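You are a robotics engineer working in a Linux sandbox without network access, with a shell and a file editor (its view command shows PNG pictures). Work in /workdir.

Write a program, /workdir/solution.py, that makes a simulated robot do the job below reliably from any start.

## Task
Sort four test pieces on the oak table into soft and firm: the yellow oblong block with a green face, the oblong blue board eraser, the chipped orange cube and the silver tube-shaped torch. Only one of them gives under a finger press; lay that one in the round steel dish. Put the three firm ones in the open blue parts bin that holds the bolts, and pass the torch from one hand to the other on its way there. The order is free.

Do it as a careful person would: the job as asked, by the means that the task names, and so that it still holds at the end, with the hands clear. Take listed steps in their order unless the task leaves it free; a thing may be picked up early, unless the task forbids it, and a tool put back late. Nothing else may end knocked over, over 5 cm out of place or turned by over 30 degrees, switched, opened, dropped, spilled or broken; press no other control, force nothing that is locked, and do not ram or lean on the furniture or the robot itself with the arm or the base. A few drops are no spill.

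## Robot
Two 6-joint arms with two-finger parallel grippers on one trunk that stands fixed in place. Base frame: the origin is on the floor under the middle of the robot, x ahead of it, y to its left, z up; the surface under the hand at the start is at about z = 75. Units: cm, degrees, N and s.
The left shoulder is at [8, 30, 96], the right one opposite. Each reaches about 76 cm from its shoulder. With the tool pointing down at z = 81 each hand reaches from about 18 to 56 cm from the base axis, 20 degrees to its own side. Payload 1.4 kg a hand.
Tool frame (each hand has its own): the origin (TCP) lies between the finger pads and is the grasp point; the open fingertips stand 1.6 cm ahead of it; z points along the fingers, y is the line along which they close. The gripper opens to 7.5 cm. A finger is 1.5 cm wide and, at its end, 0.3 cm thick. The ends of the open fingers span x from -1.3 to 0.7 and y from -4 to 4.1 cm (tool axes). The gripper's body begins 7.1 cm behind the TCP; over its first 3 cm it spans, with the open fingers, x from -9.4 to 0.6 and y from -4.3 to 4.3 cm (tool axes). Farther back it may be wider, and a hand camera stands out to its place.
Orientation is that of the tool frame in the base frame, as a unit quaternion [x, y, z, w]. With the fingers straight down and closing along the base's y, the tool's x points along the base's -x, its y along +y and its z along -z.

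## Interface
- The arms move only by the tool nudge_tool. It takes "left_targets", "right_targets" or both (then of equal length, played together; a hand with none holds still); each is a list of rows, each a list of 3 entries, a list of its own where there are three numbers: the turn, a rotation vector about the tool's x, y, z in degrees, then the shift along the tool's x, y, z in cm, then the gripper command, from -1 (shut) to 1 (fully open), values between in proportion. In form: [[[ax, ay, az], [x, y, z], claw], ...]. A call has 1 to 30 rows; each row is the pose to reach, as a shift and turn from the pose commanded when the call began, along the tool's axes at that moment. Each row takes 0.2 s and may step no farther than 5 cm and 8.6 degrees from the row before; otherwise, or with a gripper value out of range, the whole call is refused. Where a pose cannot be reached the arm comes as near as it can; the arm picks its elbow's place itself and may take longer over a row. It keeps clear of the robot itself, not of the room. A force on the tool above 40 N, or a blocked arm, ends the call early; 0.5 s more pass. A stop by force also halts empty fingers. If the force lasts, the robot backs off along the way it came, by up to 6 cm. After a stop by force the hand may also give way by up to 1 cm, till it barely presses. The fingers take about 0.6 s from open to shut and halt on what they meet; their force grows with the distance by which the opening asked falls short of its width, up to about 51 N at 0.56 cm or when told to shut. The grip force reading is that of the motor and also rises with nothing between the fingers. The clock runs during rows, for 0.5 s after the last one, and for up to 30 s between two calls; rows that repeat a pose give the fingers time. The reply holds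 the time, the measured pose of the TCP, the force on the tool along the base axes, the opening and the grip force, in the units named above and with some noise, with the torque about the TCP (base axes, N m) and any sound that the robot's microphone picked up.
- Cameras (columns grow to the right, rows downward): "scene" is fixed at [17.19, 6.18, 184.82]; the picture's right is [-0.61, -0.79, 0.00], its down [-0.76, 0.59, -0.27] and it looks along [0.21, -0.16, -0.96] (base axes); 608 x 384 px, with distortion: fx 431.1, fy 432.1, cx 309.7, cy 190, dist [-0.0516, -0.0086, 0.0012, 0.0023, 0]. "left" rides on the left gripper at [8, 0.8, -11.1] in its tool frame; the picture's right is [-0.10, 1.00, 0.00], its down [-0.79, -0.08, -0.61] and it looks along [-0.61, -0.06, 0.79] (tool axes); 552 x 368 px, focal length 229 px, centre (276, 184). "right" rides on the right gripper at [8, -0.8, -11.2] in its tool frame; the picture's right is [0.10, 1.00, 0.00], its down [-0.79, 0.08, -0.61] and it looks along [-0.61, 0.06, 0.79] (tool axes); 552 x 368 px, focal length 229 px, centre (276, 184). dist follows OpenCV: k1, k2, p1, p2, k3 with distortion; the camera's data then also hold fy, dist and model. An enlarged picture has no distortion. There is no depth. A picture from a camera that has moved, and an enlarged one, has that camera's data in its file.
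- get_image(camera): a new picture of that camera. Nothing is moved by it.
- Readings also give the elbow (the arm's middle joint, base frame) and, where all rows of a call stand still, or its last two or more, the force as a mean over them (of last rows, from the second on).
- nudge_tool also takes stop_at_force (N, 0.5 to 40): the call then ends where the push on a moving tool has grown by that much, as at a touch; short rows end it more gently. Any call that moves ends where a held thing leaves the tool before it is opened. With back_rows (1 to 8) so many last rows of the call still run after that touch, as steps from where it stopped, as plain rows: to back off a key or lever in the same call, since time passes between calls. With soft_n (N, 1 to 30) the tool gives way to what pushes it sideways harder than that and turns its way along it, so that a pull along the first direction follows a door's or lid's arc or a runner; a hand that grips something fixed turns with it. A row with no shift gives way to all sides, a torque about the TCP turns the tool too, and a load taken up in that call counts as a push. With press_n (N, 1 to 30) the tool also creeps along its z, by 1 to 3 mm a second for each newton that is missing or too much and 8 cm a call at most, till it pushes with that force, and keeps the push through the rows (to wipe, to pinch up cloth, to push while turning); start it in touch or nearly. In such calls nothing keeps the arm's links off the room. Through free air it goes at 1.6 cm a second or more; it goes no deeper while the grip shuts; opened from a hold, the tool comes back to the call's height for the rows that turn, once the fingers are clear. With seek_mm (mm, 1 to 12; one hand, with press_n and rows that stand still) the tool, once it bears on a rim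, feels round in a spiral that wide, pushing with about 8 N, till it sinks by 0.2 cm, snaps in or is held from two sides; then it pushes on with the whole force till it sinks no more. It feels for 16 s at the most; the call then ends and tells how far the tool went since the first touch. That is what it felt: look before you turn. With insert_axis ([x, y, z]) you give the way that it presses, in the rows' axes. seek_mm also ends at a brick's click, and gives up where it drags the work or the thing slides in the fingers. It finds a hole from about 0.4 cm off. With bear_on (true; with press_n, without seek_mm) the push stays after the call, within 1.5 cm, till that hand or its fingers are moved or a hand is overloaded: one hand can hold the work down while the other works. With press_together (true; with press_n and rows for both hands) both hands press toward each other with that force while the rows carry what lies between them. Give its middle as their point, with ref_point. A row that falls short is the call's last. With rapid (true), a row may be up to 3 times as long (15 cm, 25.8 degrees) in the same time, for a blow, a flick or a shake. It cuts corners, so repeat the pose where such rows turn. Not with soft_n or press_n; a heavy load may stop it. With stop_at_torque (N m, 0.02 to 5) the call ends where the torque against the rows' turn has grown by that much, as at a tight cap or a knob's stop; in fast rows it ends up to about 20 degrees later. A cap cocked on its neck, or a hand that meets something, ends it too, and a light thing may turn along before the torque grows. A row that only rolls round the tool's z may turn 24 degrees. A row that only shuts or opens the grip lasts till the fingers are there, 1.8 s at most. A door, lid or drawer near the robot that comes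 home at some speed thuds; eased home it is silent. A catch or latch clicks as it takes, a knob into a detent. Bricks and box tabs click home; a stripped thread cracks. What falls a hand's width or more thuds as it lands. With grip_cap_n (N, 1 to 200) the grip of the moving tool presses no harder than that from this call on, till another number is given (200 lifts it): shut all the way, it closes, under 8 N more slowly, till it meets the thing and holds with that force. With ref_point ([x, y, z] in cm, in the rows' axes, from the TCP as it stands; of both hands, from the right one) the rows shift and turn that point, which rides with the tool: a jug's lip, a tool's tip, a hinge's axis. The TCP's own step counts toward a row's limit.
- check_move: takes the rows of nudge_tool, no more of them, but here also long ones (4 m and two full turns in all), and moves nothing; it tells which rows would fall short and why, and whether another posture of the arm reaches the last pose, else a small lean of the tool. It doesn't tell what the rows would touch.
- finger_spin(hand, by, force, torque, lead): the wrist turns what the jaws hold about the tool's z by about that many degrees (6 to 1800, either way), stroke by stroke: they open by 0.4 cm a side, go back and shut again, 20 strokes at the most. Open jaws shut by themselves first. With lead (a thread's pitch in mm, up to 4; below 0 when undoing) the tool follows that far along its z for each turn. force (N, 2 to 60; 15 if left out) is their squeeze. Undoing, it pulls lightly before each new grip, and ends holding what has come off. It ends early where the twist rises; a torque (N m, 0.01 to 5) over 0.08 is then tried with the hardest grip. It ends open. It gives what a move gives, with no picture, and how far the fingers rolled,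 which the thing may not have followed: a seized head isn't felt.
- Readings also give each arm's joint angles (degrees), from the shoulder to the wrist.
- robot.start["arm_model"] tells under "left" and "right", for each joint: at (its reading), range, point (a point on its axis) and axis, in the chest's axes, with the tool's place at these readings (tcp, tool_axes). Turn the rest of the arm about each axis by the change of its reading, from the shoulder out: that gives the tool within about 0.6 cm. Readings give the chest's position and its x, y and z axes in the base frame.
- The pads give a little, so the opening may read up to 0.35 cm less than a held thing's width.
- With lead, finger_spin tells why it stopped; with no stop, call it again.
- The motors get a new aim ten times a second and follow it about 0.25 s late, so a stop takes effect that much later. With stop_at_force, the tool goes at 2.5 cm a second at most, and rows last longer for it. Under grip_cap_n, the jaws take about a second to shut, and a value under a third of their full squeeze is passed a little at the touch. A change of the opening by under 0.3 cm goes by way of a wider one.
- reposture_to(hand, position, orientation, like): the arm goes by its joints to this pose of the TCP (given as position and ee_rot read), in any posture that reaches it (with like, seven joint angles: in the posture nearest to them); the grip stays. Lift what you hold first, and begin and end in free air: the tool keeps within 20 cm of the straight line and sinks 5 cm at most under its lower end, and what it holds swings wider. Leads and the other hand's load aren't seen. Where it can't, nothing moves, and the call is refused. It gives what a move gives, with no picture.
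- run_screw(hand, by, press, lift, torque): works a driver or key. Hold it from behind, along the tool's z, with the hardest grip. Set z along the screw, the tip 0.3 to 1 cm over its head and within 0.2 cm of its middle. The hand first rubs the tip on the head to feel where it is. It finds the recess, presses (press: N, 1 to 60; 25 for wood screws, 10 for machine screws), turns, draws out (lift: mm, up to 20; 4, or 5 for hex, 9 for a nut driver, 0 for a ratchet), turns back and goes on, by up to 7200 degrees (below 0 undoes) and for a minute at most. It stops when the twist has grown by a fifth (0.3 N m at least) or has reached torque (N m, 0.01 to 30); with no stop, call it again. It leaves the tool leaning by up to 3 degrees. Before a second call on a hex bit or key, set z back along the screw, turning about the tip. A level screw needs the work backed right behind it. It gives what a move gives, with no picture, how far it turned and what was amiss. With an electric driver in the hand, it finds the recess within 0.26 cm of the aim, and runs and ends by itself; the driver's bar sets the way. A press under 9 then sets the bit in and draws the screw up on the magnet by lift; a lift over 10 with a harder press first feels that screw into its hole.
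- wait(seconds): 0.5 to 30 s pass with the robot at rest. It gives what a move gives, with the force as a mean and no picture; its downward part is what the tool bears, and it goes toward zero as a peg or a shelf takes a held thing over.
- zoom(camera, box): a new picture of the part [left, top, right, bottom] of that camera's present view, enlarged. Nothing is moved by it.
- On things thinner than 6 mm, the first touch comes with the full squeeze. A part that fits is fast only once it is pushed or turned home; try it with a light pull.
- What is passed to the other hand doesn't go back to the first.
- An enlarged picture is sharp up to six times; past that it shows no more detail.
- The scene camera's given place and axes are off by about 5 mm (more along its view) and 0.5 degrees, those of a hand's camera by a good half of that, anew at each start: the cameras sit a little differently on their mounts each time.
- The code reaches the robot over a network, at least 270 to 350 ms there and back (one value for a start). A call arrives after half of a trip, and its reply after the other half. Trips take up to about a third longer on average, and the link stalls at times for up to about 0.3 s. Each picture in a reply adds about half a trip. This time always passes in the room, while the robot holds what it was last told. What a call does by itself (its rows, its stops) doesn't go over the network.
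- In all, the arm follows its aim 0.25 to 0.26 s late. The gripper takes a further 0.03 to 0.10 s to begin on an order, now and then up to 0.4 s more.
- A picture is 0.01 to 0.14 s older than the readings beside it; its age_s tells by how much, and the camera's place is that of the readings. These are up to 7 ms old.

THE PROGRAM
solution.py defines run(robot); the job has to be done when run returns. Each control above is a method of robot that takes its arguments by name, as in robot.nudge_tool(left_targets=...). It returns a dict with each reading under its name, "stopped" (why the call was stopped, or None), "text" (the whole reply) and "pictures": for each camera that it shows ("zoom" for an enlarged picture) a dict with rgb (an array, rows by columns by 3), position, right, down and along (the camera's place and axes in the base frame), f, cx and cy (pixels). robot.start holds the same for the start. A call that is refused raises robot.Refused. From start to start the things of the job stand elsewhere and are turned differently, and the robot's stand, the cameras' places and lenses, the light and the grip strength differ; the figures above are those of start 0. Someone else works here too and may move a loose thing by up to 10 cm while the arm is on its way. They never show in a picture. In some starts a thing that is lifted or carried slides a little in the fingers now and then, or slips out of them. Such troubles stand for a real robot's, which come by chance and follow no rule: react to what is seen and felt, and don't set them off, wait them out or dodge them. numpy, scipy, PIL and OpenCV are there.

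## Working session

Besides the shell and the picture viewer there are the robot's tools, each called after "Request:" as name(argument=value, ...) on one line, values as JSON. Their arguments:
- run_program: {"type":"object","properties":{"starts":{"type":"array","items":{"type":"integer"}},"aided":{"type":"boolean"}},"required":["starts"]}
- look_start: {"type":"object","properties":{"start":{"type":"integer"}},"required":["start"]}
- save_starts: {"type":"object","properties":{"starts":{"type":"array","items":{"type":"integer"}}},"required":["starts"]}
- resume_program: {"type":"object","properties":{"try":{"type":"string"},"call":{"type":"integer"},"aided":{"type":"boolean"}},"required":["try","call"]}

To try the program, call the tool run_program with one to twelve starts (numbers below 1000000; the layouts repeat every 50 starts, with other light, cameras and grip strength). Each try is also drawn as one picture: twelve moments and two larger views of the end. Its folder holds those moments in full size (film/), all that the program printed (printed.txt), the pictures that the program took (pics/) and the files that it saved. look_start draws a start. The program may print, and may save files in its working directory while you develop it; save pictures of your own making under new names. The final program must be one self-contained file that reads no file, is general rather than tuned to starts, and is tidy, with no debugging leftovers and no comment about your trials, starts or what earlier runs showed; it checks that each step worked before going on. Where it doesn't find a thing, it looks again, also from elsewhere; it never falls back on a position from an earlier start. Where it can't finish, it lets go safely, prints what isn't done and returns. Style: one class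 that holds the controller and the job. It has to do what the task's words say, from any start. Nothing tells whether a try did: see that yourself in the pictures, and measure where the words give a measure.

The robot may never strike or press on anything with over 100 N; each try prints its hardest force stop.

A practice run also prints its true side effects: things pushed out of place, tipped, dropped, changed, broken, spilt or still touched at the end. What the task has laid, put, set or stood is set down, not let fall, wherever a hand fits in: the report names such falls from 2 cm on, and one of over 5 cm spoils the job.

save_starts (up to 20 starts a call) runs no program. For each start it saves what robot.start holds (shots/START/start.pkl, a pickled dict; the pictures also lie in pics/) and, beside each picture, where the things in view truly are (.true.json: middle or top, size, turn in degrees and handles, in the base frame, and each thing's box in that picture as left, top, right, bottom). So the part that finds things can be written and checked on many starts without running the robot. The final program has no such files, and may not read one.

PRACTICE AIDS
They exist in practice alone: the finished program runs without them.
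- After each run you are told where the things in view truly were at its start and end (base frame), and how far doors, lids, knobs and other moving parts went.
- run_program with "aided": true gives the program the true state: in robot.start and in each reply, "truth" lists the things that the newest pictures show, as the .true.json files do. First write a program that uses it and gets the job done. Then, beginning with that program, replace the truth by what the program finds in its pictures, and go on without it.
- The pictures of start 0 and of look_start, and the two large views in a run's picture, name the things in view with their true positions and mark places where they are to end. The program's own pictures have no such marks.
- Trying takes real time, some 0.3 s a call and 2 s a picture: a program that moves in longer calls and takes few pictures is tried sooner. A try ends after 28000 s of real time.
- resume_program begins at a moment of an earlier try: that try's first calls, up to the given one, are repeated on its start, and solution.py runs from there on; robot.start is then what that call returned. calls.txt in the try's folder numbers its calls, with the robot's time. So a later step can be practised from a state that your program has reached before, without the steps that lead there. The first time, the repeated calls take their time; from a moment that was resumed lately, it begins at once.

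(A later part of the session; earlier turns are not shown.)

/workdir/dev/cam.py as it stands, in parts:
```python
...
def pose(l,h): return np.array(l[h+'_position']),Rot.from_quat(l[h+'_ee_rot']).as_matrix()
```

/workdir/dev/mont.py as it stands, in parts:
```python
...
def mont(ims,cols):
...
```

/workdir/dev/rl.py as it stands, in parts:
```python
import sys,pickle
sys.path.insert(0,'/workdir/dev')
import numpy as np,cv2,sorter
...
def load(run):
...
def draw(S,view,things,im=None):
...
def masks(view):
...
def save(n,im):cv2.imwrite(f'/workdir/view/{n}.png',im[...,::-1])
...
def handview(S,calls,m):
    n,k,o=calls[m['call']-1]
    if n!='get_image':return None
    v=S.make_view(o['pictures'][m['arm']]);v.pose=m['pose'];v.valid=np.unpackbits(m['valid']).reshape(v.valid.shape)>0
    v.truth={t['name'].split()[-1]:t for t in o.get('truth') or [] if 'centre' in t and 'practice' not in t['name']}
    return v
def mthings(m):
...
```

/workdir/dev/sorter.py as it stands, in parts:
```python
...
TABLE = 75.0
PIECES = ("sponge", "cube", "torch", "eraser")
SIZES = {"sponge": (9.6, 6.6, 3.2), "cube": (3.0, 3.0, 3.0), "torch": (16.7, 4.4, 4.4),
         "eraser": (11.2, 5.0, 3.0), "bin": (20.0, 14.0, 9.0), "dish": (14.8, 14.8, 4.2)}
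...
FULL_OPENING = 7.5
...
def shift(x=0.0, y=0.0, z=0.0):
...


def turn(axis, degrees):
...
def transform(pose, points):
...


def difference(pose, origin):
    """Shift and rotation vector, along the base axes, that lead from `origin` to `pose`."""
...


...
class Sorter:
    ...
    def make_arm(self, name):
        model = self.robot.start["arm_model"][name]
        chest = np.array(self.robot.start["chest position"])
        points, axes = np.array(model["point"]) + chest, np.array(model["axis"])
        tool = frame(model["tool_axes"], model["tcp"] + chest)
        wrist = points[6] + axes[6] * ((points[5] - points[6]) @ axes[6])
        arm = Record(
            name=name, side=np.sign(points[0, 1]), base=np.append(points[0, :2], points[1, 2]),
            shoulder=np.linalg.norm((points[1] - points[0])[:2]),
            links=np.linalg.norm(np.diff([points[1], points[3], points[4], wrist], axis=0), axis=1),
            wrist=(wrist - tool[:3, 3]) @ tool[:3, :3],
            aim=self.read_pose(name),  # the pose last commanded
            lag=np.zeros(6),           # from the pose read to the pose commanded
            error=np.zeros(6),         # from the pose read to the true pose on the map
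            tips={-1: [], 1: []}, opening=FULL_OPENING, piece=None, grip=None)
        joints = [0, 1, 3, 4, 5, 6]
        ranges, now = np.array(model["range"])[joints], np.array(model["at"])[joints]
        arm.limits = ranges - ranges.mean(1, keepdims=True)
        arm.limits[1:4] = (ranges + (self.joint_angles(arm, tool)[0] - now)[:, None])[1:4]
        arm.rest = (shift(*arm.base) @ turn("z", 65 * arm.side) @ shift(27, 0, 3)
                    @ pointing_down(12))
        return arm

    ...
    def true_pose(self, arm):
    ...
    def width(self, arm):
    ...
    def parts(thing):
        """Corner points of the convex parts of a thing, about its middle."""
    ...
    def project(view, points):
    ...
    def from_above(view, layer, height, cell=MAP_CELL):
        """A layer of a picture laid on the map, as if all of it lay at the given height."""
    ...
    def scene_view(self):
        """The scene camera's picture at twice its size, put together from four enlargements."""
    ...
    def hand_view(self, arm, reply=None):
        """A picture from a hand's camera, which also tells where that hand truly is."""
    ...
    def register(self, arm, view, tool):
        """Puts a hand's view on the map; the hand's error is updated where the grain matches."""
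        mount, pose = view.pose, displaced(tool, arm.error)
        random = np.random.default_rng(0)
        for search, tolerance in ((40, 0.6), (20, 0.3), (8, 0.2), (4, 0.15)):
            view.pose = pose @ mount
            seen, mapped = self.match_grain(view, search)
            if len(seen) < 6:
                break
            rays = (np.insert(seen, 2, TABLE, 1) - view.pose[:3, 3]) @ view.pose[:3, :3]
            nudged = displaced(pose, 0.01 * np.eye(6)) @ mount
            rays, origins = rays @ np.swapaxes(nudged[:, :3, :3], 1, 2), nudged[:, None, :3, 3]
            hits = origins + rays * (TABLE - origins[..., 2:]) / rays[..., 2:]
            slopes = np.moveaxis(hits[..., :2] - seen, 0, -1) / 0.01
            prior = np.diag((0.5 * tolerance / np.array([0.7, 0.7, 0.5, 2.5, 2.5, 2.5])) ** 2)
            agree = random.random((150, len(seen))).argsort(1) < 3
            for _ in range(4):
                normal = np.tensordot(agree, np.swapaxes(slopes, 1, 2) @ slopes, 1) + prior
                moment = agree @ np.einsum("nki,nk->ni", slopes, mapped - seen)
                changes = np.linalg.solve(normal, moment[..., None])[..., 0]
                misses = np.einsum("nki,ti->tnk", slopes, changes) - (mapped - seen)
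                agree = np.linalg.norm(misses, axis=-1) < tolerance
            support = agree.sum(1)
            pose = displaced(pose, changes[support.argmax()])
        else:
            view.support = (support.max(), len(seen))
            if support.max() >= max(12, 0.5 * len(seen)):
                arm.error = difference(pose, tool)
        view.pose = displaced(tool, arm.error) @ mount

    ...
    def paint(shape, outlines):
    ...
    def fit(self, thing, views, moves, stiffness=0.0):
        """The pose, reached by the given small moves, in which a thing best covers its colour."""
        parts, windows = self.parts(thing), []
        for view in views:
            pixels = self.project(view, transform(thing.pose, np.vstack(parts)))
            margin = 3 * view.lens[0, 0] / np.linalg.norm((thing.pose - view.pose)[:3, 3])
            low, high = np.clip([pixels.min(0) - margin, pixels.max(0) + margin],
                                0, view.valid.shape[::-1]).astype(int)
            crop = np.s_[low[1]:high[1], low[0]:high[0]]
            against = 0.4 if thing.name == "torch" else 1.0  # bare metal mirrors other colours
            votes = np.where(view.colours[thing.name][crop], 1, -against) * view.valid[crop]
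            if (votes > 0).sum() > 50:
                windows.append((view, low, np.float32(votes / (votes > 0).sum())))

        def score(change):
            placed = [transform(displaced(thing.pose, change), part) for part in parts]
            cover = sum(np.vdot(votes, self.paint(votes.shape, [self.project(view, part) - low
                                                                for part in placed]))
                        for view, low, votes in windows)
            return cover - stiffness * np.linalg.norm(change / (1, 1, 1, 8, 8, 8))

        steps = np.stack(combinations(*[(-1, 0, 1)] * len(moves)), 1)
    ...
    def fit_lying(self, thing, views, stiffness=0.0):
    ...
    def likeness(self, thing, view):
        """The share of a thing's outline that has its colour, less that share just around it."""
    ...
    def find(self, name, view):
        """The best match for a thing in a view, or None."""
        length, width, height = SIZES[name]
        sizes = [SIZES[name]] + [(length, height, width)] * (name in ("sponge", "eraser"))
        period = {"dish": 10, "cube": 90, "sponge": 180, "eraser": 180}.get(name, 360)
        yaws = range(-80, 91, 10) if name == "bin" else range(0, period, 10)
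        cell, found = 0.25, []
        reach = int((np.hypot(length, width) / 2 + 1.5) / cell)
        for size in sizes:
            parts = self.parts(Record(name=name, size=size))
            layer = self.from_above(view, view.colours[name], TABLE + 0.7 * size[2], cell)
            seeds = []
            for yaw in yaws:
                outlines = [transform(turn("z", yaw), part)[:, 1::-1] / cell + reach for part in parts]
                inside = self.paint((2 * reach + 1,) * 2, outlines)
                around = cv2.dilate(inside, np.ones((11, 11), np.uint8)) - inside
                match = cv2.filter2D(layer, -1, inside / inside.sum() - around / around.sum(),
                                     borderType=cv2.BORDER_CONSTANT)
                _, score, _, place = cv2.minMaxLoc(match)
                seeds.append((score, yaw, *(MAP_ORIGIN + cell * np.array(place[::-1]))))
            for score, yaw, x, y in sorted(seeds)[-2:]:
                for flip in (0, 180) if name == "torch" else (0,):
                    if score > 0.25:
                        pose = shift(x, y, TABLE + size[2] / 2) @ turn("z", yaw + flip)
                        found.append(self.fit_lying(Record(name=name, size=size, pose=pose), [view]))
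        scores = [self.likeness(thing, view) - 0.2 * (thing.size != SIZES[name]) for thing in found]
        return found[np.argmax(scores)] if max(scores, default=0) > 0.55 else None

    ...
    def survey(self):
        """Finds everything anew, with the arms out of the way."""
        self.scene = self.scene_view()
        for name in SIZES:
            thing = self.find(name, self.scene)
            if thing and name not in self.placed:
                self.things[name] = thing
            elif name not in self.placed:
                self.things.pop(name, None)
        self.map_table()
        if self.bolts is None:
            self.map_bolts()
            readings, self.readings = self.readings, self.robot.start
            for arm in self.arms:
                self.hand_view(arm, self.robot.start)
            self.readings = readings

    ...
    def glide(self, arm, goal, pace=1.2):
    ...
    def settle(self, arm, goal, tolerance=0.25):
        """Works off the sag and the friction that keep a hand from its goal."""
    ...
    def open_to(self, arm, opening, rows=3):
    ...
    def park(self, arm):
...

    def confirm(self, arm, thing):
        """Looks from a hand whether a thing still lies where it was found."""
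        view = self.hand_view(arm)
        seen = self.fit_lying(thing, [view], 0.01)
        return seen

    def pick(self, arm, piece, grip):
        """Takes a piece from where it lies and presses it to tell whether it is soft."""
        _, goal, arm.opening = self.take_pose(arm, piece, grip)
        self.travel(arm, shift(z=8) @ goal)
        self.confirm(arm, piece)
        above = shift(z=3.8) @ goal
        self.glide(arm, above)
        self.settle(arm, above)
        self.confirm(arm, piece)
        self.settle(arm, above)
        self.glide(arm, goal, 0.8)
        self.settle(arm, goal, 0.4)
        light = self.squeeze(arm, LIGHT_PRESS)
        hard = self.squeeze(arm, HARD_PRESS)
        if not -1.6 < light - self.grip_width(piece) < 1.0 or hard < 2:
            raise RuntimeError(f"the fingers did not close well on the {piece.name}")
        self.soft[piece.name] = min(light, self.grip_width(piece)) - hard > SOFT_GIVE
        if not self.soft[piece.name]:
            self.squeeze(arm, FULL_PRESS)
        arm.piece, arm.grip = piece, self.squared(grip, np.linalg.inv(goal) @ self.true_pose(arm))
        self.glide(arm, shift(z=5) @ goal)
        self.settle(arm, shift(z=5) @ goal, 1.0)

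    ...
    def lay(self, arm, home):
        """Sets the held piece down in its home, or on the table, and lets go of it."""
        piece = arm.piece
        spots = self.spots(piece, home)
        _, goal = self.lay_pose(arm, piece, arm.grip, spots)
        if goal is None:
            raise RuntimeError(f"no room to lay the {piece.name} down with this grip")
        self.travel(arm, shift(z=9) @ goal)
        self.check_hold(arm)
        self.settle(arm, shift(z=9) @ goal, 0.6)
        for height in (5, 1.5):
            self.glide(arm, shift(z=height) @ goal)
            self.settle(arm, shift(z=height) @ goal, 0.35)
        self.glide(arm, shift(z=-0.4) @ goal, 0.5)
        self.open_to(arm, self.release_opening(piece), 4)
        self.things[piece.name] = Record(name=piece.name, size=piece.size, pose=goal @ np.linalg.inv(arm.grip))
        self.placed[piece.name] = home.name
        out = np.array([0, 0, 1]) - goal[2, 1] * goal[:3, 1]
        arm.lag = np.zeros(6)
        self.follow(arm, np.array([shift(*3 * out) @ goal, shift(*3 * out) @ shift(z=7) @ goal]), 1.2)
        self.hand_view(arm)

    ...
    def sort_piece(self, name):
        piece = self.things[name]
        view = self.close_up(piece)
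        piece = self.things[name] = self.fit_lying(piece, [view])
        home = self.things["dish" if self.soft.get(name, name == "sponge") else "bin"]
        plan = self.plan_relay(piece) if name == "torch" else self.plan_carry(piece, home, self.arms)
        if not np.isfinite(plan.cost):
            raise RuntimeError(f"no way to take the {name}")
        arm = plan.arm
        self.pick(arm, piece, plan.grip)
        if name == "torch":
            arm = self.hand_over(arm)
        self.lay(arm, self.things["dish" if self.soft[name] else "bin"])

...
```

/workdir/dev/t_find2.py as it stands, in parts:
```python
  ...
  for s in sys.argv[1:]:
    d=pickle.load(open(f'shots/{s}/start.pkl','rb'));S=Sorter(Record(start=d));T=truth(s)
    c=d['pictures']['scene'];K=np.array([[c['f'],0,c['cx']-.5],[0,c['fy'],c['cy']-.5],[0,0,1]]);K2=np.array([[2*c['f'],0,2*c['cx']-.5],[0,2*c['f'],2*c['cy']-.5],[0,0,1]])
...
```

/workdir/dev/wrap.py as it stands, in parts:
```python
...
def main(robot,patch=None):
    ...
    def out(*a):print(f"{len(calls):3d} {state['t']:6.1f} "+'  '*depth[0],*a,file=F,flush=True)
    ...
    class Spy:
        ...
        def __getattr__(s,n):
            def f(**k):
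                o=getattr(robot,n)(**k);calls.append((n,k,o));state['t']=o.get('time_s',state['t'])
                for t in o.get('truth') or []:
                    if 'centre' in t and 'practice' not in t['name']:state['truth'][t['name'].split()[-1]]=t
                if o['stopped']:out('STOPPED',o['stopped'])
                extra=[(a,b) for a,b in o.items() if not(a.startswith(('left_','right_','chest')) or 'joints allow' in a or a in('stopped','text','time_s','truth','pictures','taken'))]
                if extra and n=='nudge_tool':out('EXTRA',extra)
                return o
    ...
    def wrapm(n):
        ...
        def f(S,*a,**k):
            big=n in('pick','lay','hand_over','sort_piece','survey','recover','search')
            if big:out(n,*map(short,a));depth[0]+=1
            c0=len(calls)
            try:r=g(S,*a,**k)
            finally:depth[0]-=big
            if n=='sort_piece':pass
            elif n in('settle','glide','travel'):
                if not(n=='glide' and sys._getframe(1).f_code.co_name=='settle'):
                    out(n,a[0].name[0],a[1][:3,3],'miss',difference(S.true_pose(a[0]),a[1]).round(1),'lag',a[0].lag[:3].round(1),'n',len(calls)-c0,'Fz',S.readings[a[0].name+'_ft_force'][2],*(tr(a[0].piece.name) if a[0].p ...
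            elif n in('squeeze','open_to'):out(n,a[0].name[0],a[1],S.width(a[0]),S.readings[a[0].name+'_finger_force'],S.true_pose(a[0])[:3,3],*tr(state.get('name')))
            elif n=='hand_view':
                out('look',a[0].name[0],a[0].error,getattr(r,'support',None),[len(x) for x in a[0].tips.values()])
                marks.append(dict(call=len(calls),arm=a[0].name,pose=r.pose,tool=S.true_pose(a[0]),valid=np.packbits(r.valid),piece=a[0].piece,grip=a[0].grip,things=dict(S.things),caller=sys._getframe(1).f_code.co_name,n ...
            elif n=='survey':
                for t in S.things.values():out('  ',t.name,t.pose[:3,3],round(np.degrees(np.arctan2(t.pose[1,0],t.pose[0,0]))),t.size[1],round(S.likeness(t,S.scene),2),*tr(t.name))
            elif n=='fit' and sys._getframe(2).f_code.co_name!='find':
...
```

View /workdir/view/a.png

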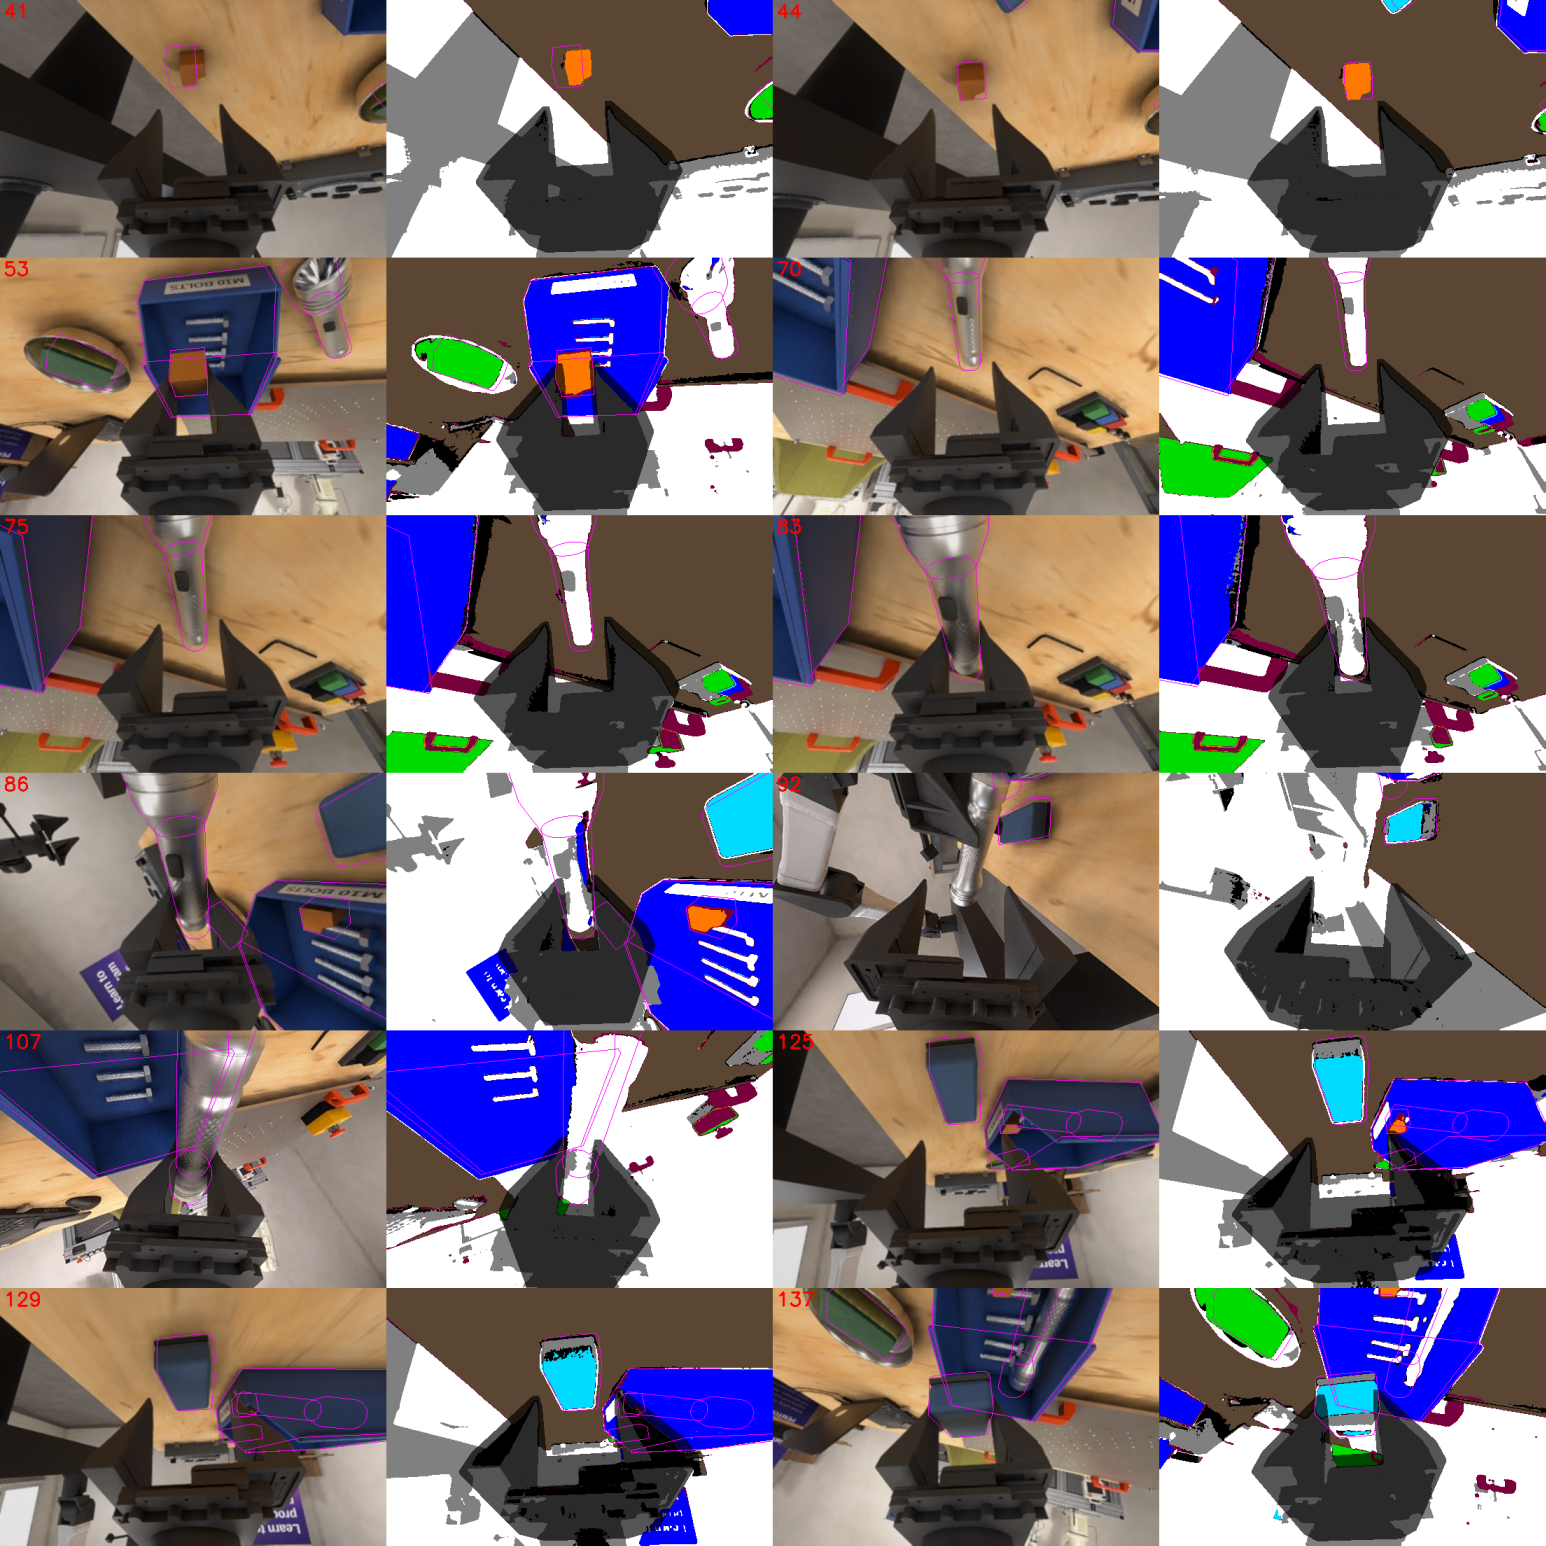

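```bash
cd /workdir; ls -la --time-style=full-iso runs/007_start*/log.txt; python3 - <<'E'
p='dev/sorter.py';s=open(p).read()
s=s.replace('''            against = 0.4 if thing.name == "torch" else 1.0  # bare metal mirrors other colours
            votes = np.where(view.colours[thing.name][crop], 1, -against) * view.valid[crop]
            if (votes > 0).sum() > 50:
                windows.append((view, low, np.float32(votes / (votes > 0).sum())))
''','''            against = 0.4 if thing.name == "torch" else 1.0  # bare metal mirrors the oak
            votes = np.select([view.colours[thing.name][crop], view.colours["oak"][crop]],
                              [1, -against], -0.15) * view.valid[crop]
            if (votes > 0).sum() > 50:
                votes = cv2.GaussianBlur(np.float32(votes / (votes > 0).sum()), (0, 0), margin / 12)
                windows.append((view, low, votes))
''')
open(p,'w').write(s)
import sys;sys.path.insert(0,'/workdir/dev')
from rl import *
for s in list(range(0,20)):
    d=pickle.load(open(f'shots/{s}/start.pkl','rb'));print(np.round(d['pictures']['scene']['position']),end='')
print()
ims=[]
for r in('007_start0','007_start1'):
    S,calls,marks=load(r)
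    v=S.scene_view()
    T={t['name'].split()[-1]:t for t in S.robot.start['truth'] if 'centre' in t and 'practice' not in t['name']}
    for n in('torch','eraser','cube'):
        t=Record(name=n,size=SIZES[n],pose=shift(*T[n]['centre'])@turn('z',T[n]['yaw']))
        f=S.fit_lying(t,[v]);print(n,difference(f.pose,t.pose),S.likeness(f,v),S.find(n,v) is not None)
        c=S.project(v,f.pose[:3,3]).astype(int)
        for im in(None,masks(v)):ims.append(cv2.resize(draw(S,v,[f],im)[c[1]-75:c[1]+75,c[0]-75:c[0]+75],None,fx=2,fy=2,interpolation=cv2.INTER_NEAREST))
save('a',mont(ims,4))
E
```

```text
-rw-r--r-- 1 agent agent  8316 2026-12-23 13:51:23.687008522 +0000 runs/007_start0/log.txt
-rw-r--r-- 1 agent agent 16651 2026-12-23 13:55:11.879016862 +0000 runs/007_start1/log.txt
[ 17.   6. 185.][  9.   6. 177.][ 70.   1. 182.][ 47. -23. 181.][ 55.  19. 179.][ 49. -10. 179.][ 31.   4. 184.][ 65. -15. 185.][ 54.  32. 176.][ 21. -41. 175.][ 59.  24. 180.][  8. -27. 210.][ 42.   3. 182.][ 66.  16. 173.][ 55.  25. 175.][ 45. -10. 181.][ 63. -14. 175.][  7.  11. 179.][ 49. -23. 180.][ 50.  45. 215.]
torch [-0.95  0.    0.    0.    0.   -0.5 ] 0.6792360430950048 False
eraser [-0.65 -0.35  0.    0.    0.    0.  ] 0.8202965235173824 True
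cube [ -1.   -0.6   0.    0.    0.  -29. ] 0.6488077496274217 True
torch [-0.4 -0.3  0.   0.   0.   2.5] 0.7153559133577095 True
eraser [-0.1  0.   0.   0.   0.   0. ] 0.7841614906832298 True
cube [-0.2  -0.05  0.    0.    0.    4.5 ] 0.7744630071599046 True
```

View /workdir/view/a.png

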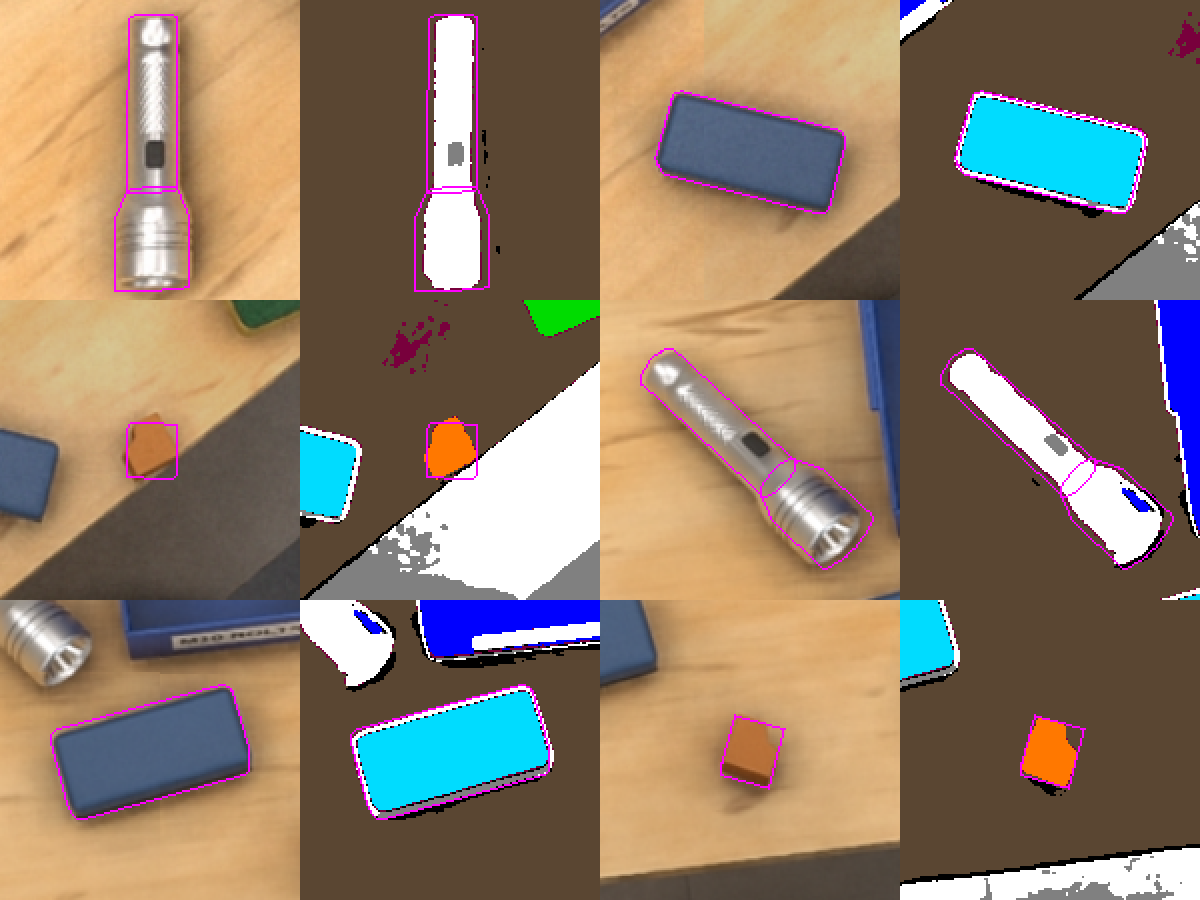

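```bash
cd /workdir; python3 - <<'E'
import sys;sys.path.insert(0,'/workdir/dev')
from rl import *
ims=[]
for r in('007_start0','007_start1'):
    S,calls,marks=load(r)
    for m in marks:
        if m['name']=='cube':
            v=handview(S,calls,m);t=mthings(m)['cube']
            c=np.clip(S.project(v,t.pose[:3,3]).astype(int),50,1000)
            ims.append(cv2.resize(v.rgb[c[1]-50:c[1]+50,c[0]-50:c[0]+50],None,fx=2.5,fy=2.5,interpolation=cv2.INTER_CUBIC))
    first=[m['call'] for m in marks if m['name']=='cube'][0]
    z=[c for c in calls[:first] if c[0]=='zoom'][-1][2]['pictures']['zoom']['rgb'];h,w=z.shape[:2];print(z.shape)
    ims.append(cv2.resize(z[h//2-62:h//2+62,w//2-62:w//2+62],None,fx=2,fy=2))
save('a',mont(ims,5))
E
```

```text
(384, 608, 3)
(384, 608, 3)
```

View /workdir/view/a.png

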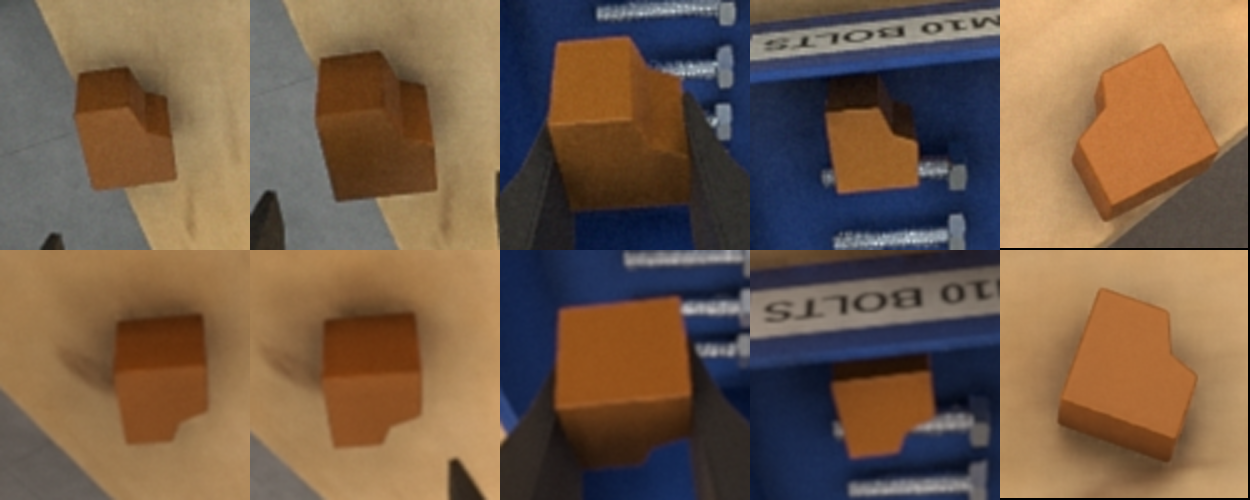

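```bash
cd /workdir; cp dev/sorter.py dev/sorter_v1.py; cat > dev/ed.py <<'E'
import re
P='/workdir/dev/sorter.py'
class Ed:
    def __init__(s):s.t=open(P).read()
    def rep(s,a,b):
        assert s.t.count(a)==1,(s.t.count(a),a)
        s.t=s.t.replace(a,b)
    def span(s,name):
        m=re.search(r'(    @staticmethod\n)?    def %s\(.*?\n(?=\n    (def|@|# ---)|\n\ndef )'%name,s.t,re.S);assert m,name
        return m.span()
    def fn(s,name,new):
        a,b=s.span(name);new=new.strip('\n')
        s.t=s.t[:a]+new+'\n'+s.t[b:] if new else s.t[:a]+s.t[b+1:]
    def after(s,name,new):
        a,b=s.span(name);s.t=s.t[:b]+'\n'+new.strip('\n')+'\n'+s.t[b:]
    def save(s):
        compile(s.t,P,'exec');open(P,'w').write(s.t)
E
python3 - <<'E'
import sys;sys.path.insert(0,'/workdir/dev')
from ed import *
e=Ed()
e.rep('''            against = 0.4 if thing.name == "torch" else 1.0  # bare metal mirrors the oak
            votes = np.select([view.colours[thing.name][crop], view.colours["oak"][crop]],
                              [1, -against], -0.15) * view.valid[crop]
''','''            shaded = view.colours["dish"][crop] & (thing.name in ("eraser", "torch"))
            votes = np.select([view.colours[thing.name][crop], shaded], [1, 0], -0.6) * view.valid[crop]
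''')
e.fn('likeness','''
    def shares(self, thing, view, colour):
        """The share of a colour within a thing's outline, and just around it."""
        outlines = [self.project(view, transform(thing.pose, part)) for part in self.parts(thing)]
        inside = self.paint(view.valid.shape, outlines)
        rim = 2 * int(0.7 * view.lens[0, 0] / np.linalg.norm((thing.pose - view.pose)[:3, 3])) + 1
        around = cv2.dilate(inside, np.ones((rim, rim), np.uint8)) - inside
        areas = [(area > 0) & view.valid for area in (inside, around)]
        return [view.colours[colour][area].sum() / max(area.sum(), 50) for area in areas]

    def likeness(self, thing, view):
        return np.subtract(*self.shares(thing, view, thing.name))
''')
e.rep('''            layer = self.from_above(view, view.colours[name], TABLE + 0.7 * size[2], cell)
''','''            layer, oak = (self.from_above(view, view.colours[colour], TABLE + 0.7 * size[2], cell)
                          for colour in (name, "oak"))
''')
e.rep('''                match = cv2.filter2D(layer, -1, inside / inside.sum() - around / around.sum(),
                                     borderType=cv2.BORDER_CONSTANT)
''','''                match = (cv2.filter2D(layer, -1, inside / inside.sum() - around / around.sum())
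                         * cv2.filter2D(0.5 + 0.5 * oak, -1, around / around.sum()))
''')
e.rep('''            for score, yaw, x, y in sorted(seeds)[-2:]:''','''            for score, yaw, x, y in sorted(seeds)[-6 if name == "cube" else -2:]:''')
e.rep('''        scores = [self.likeness(thing, view) - 0.2 * (thing.size != SIZES[name]) for thing in found]
        return found[np.argmax(scores)] if max(scores, default=0) > 0.55 else None''','''        scores = [self.likeness(thing, view) + 0.3 * self.shares(thing, view, "oak")[1]
                  - 0.1 * (thing.size != SIZES[name]) for thing in found]
        return found[np.argmax(scores)] if max(scores, default=0) > 0.72 else None''')
e.rep('''            if support.max() >= max(12, 0.5 * len(seen)):
''','''            jump = np.linalg.norm((difference(pose, tool) - arm.error)[:3])
            if support.max() >= max(10, (0.5 if jump < 1.5 else 0.75) * len(seen)):
''')
e.fn('confirm','''
    def confirm(self, arm, thing):
        """Looks from a hand at a thing; returns the small move that puts it where it is seen."""
        view = self.hand_view(arm)
        seen = self.fit_lying(thing, [view], 0.02)
        move = np.linalg.norm(difference(seen.pose, thing.pose) / (1, 1, 1, 12, 12, 12))
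        if move > 2.2 or self.likeness(seen, view) < 0.35:
            raise RuntimeError(f"the {thing.name} is not where it was")
        change, thing.pose = seen.pose @ np.linalg.inv(thing.pose), seen.pose
        return change
''')
e.rep('''        self.confirm(arm, piece)
        above = shift(z=3.8) @ goal
        self.glide(arm, above)
        self.settle(arm, above)
        self.confirm(arm, piece)
        self.settle(arm, above)
''','''        goal = self.confirm(arm, piece) @ goal
        self.glide(arm, shift(z=3.8) @ goal)
        self.settle(arm, shift(z=3.8) @ goal, 0.5)
        goal = self.confirm(arm, piece) @ goal
        self.settle(arm, shift(z=3.8) @ goal, 0.35)
''')
e.rep('''        self.glide(arm, shift(z=-0.4) @ goal, 0.5)
''','''        for depth in (0.6, 1.4, 2.2, 3.0):
            self.glide(arm, shift(z=-depth) @ goal, 0.4)
            if self.true_pose(arm)[2, 3] - goal[2, 3] + depth > (1.8 if piece.name == "torch" else 0.9):
                break
        goal = self.true_pose(arm)
''')
e.rep('''        piece = self.things[name] = self.fit_lying(piece, [view])
''','''        piece = self.things[name] = self.find(name, view) or piece
''')
e.rep('''            thing = self.find(name, self.scene)
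            if thing and name not in self.placed:
                self.things[name] = thing
            elif name not in self.placed:
                self.things.pop(name, None)
''','''            if name in self.placed:
                self.things[name] = self.fit_lying(self.things[name], [self.scene], 0.01)
                continue
            thing = self.find(name, self.scene)
            if thing:
                self.things[name] = thing
            else:
                self.things.pop(name, None)
''')
e.fn('run','''
    def recover(self):
        for arm in self.arms:
            if arm.piece is None:
                self.open_to(arm, min(FULL_OPENING, max(self.width(arm) + 1, 4)))
            if self.true_pose(arm)[2, 3] < TABLE + 10:
                self.glide(arm, shift(z=TABLE + 11 - self.true_pose(arm)[2, 3]) @ self.true_pose(arm))

    def run(self):
        for _ in range(8):
            for arm in self.arms:
                self.park(arm)
            self.survey()
            left = [name for name in PIECES if name not in self.placed]
            if not left:
                break
            try:
                self.sort_piece(left[0])
            except RuntimeError as trouble:
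                print(trouble)
                if any(arm.piece for arm in self.arms):
                    return
                self.recover()
''')
e.save()
p='dev/wrap.py';s=open(p).read()
s=s.replace("""                if o['stopped']:""","""                S=state.get('S')
                if S and n=='nudge_tool':
                    for a in S.arms:
                        t=[t for t in o.get('truth') or [] if a.piece and 'centre' in t and 'practice' not in t['name'] and t['name'].endswith(a.piece.name)]
                        if t:
                            q=(np.array(t[0]['centre'])-o[a.name+'_position'])@Rotation.from_quat(o[a.name+'_ee_rot']).as_matrix()
                            if state.get(a.name) is None or np.linalg.norm(q-state[a.name])>0.45:out('INHAND',a.name[0],q,np.linalg.inv(a.grip)[:3,3],o[a.name+'_gripper_width']);state[a.name]=q
                        elif not a.piece:state[a.name]=None
                if o['stopped']:""")
s=s.replace("            big=n in","            state['S']=S\n            big=n in")
s=s.replace("getattr(r,'support',None)","np.array(getattr(r,'support',0))")
open(p,'w').write(s)
E
python3 dev/t_find2.py 0 1 2 3 4 5 6 7 8 9 50 51 54 60; python3 dev/fake.py 53 2>&1 | tail -3
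```

```text
0 |bi 0.89 0.0 0 |dish NONE |sp 0.82 0.5 |er 0.75 0.4 0 |cu 0.68 0.6 14 |to 0.66 0.7 -3 2.7
1 |bi 0.87 0.0 0 |dish NONE |sp 0.92 0.3 |er 0.74 0.2 1 |cu 0.70 0.3 8 |to 0.71 0.8 3 2.6
2 |bi 0.90 0.0 -0 |di 0.74 |sp 0.92 0.4 |er 0.71 0.3 0 |cu 0.71 0.2 35 |to 0.60 0.7 -2 2.6
3 |bi 0.90 0.0 -0 |di 0.64 0.4 |sp 0.93 0.4 |er 0.69 0.3 1 |cu 0.76 0.2 -3 |to 0.68 0.1 3 2.6
4 |bi 0.90 0.0 0 |di 0.93 0.4 |sp 0.87 0.3 |er 0.72 0.2 1 |cu 0.69 0.7 -10 |to 0.71 0.1 3 2.6
5 |bi 0.90 0.0 -0 |di 0.77 0.1 |sp 0.95 0.1 |er 0.78 0.3 -2 |cu 0.70 0.0 -2 |to 0.67 0.2 1 2.7
6 |bi 0.90 0.0 0 |di 0.90 0.4 |sp 0.94 0.3 |er 0.80 0.4 0 |cu 0.74 0.3 -3 |to 0.70 0.4 2 2.8
7 |bi 0.90 0.0 0 |di 0.87 |sp 0.90 0.2 |er 0.73 0.5 3 |cu 0.75 0.3 -16 |to 0.71 0.3 -0 2.7
8 |bi 0.91 0.0 0 |di 0.88 0.5 |sp 0.91 0.3 |er 0.61 0.4 -4 |cu 0.77 0.5 -10 |to 0.73 0.1 0 2.7
9 |bi 0.90 |di 0.76 |sp 0.93 0.0 |er 0.78 0.2 -1 |cu 0.80 0.2 3 |to 0.76 0.2 -0 2.7
50 |bi 0.89 0.0 0 |dish NONE |sponge NONE |er 0.77 0.1 1 |cu 0.66 0.1 8 |to 0.70 0.2 -2 2.6
51 |bi 0.91 0.0 -0 |di 0.80 0.2 |sp 0.77 0.1 |er 0.79 0.0 2 |cu 0.53 0.9 1 |to 0.74 0.2 1 2.7
54 |bin NONE |di 0.77 0.0 |sp 0.57 0.2 |er 0.64 0.1 -0 |cu 0.71 0.4 6 |to 0.74 0.5 0 2.6
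60 |bi 0.88 0.0 0 |di 0.89 0.6 |sp 0.89 0.5 |er 0.69 0.3 -2 |cu 0.69 0.6 6 |to 0.69 0.4 3 2.6
the sponge is not where it was
the sponge is not where it was
the sponge is not where it was
```

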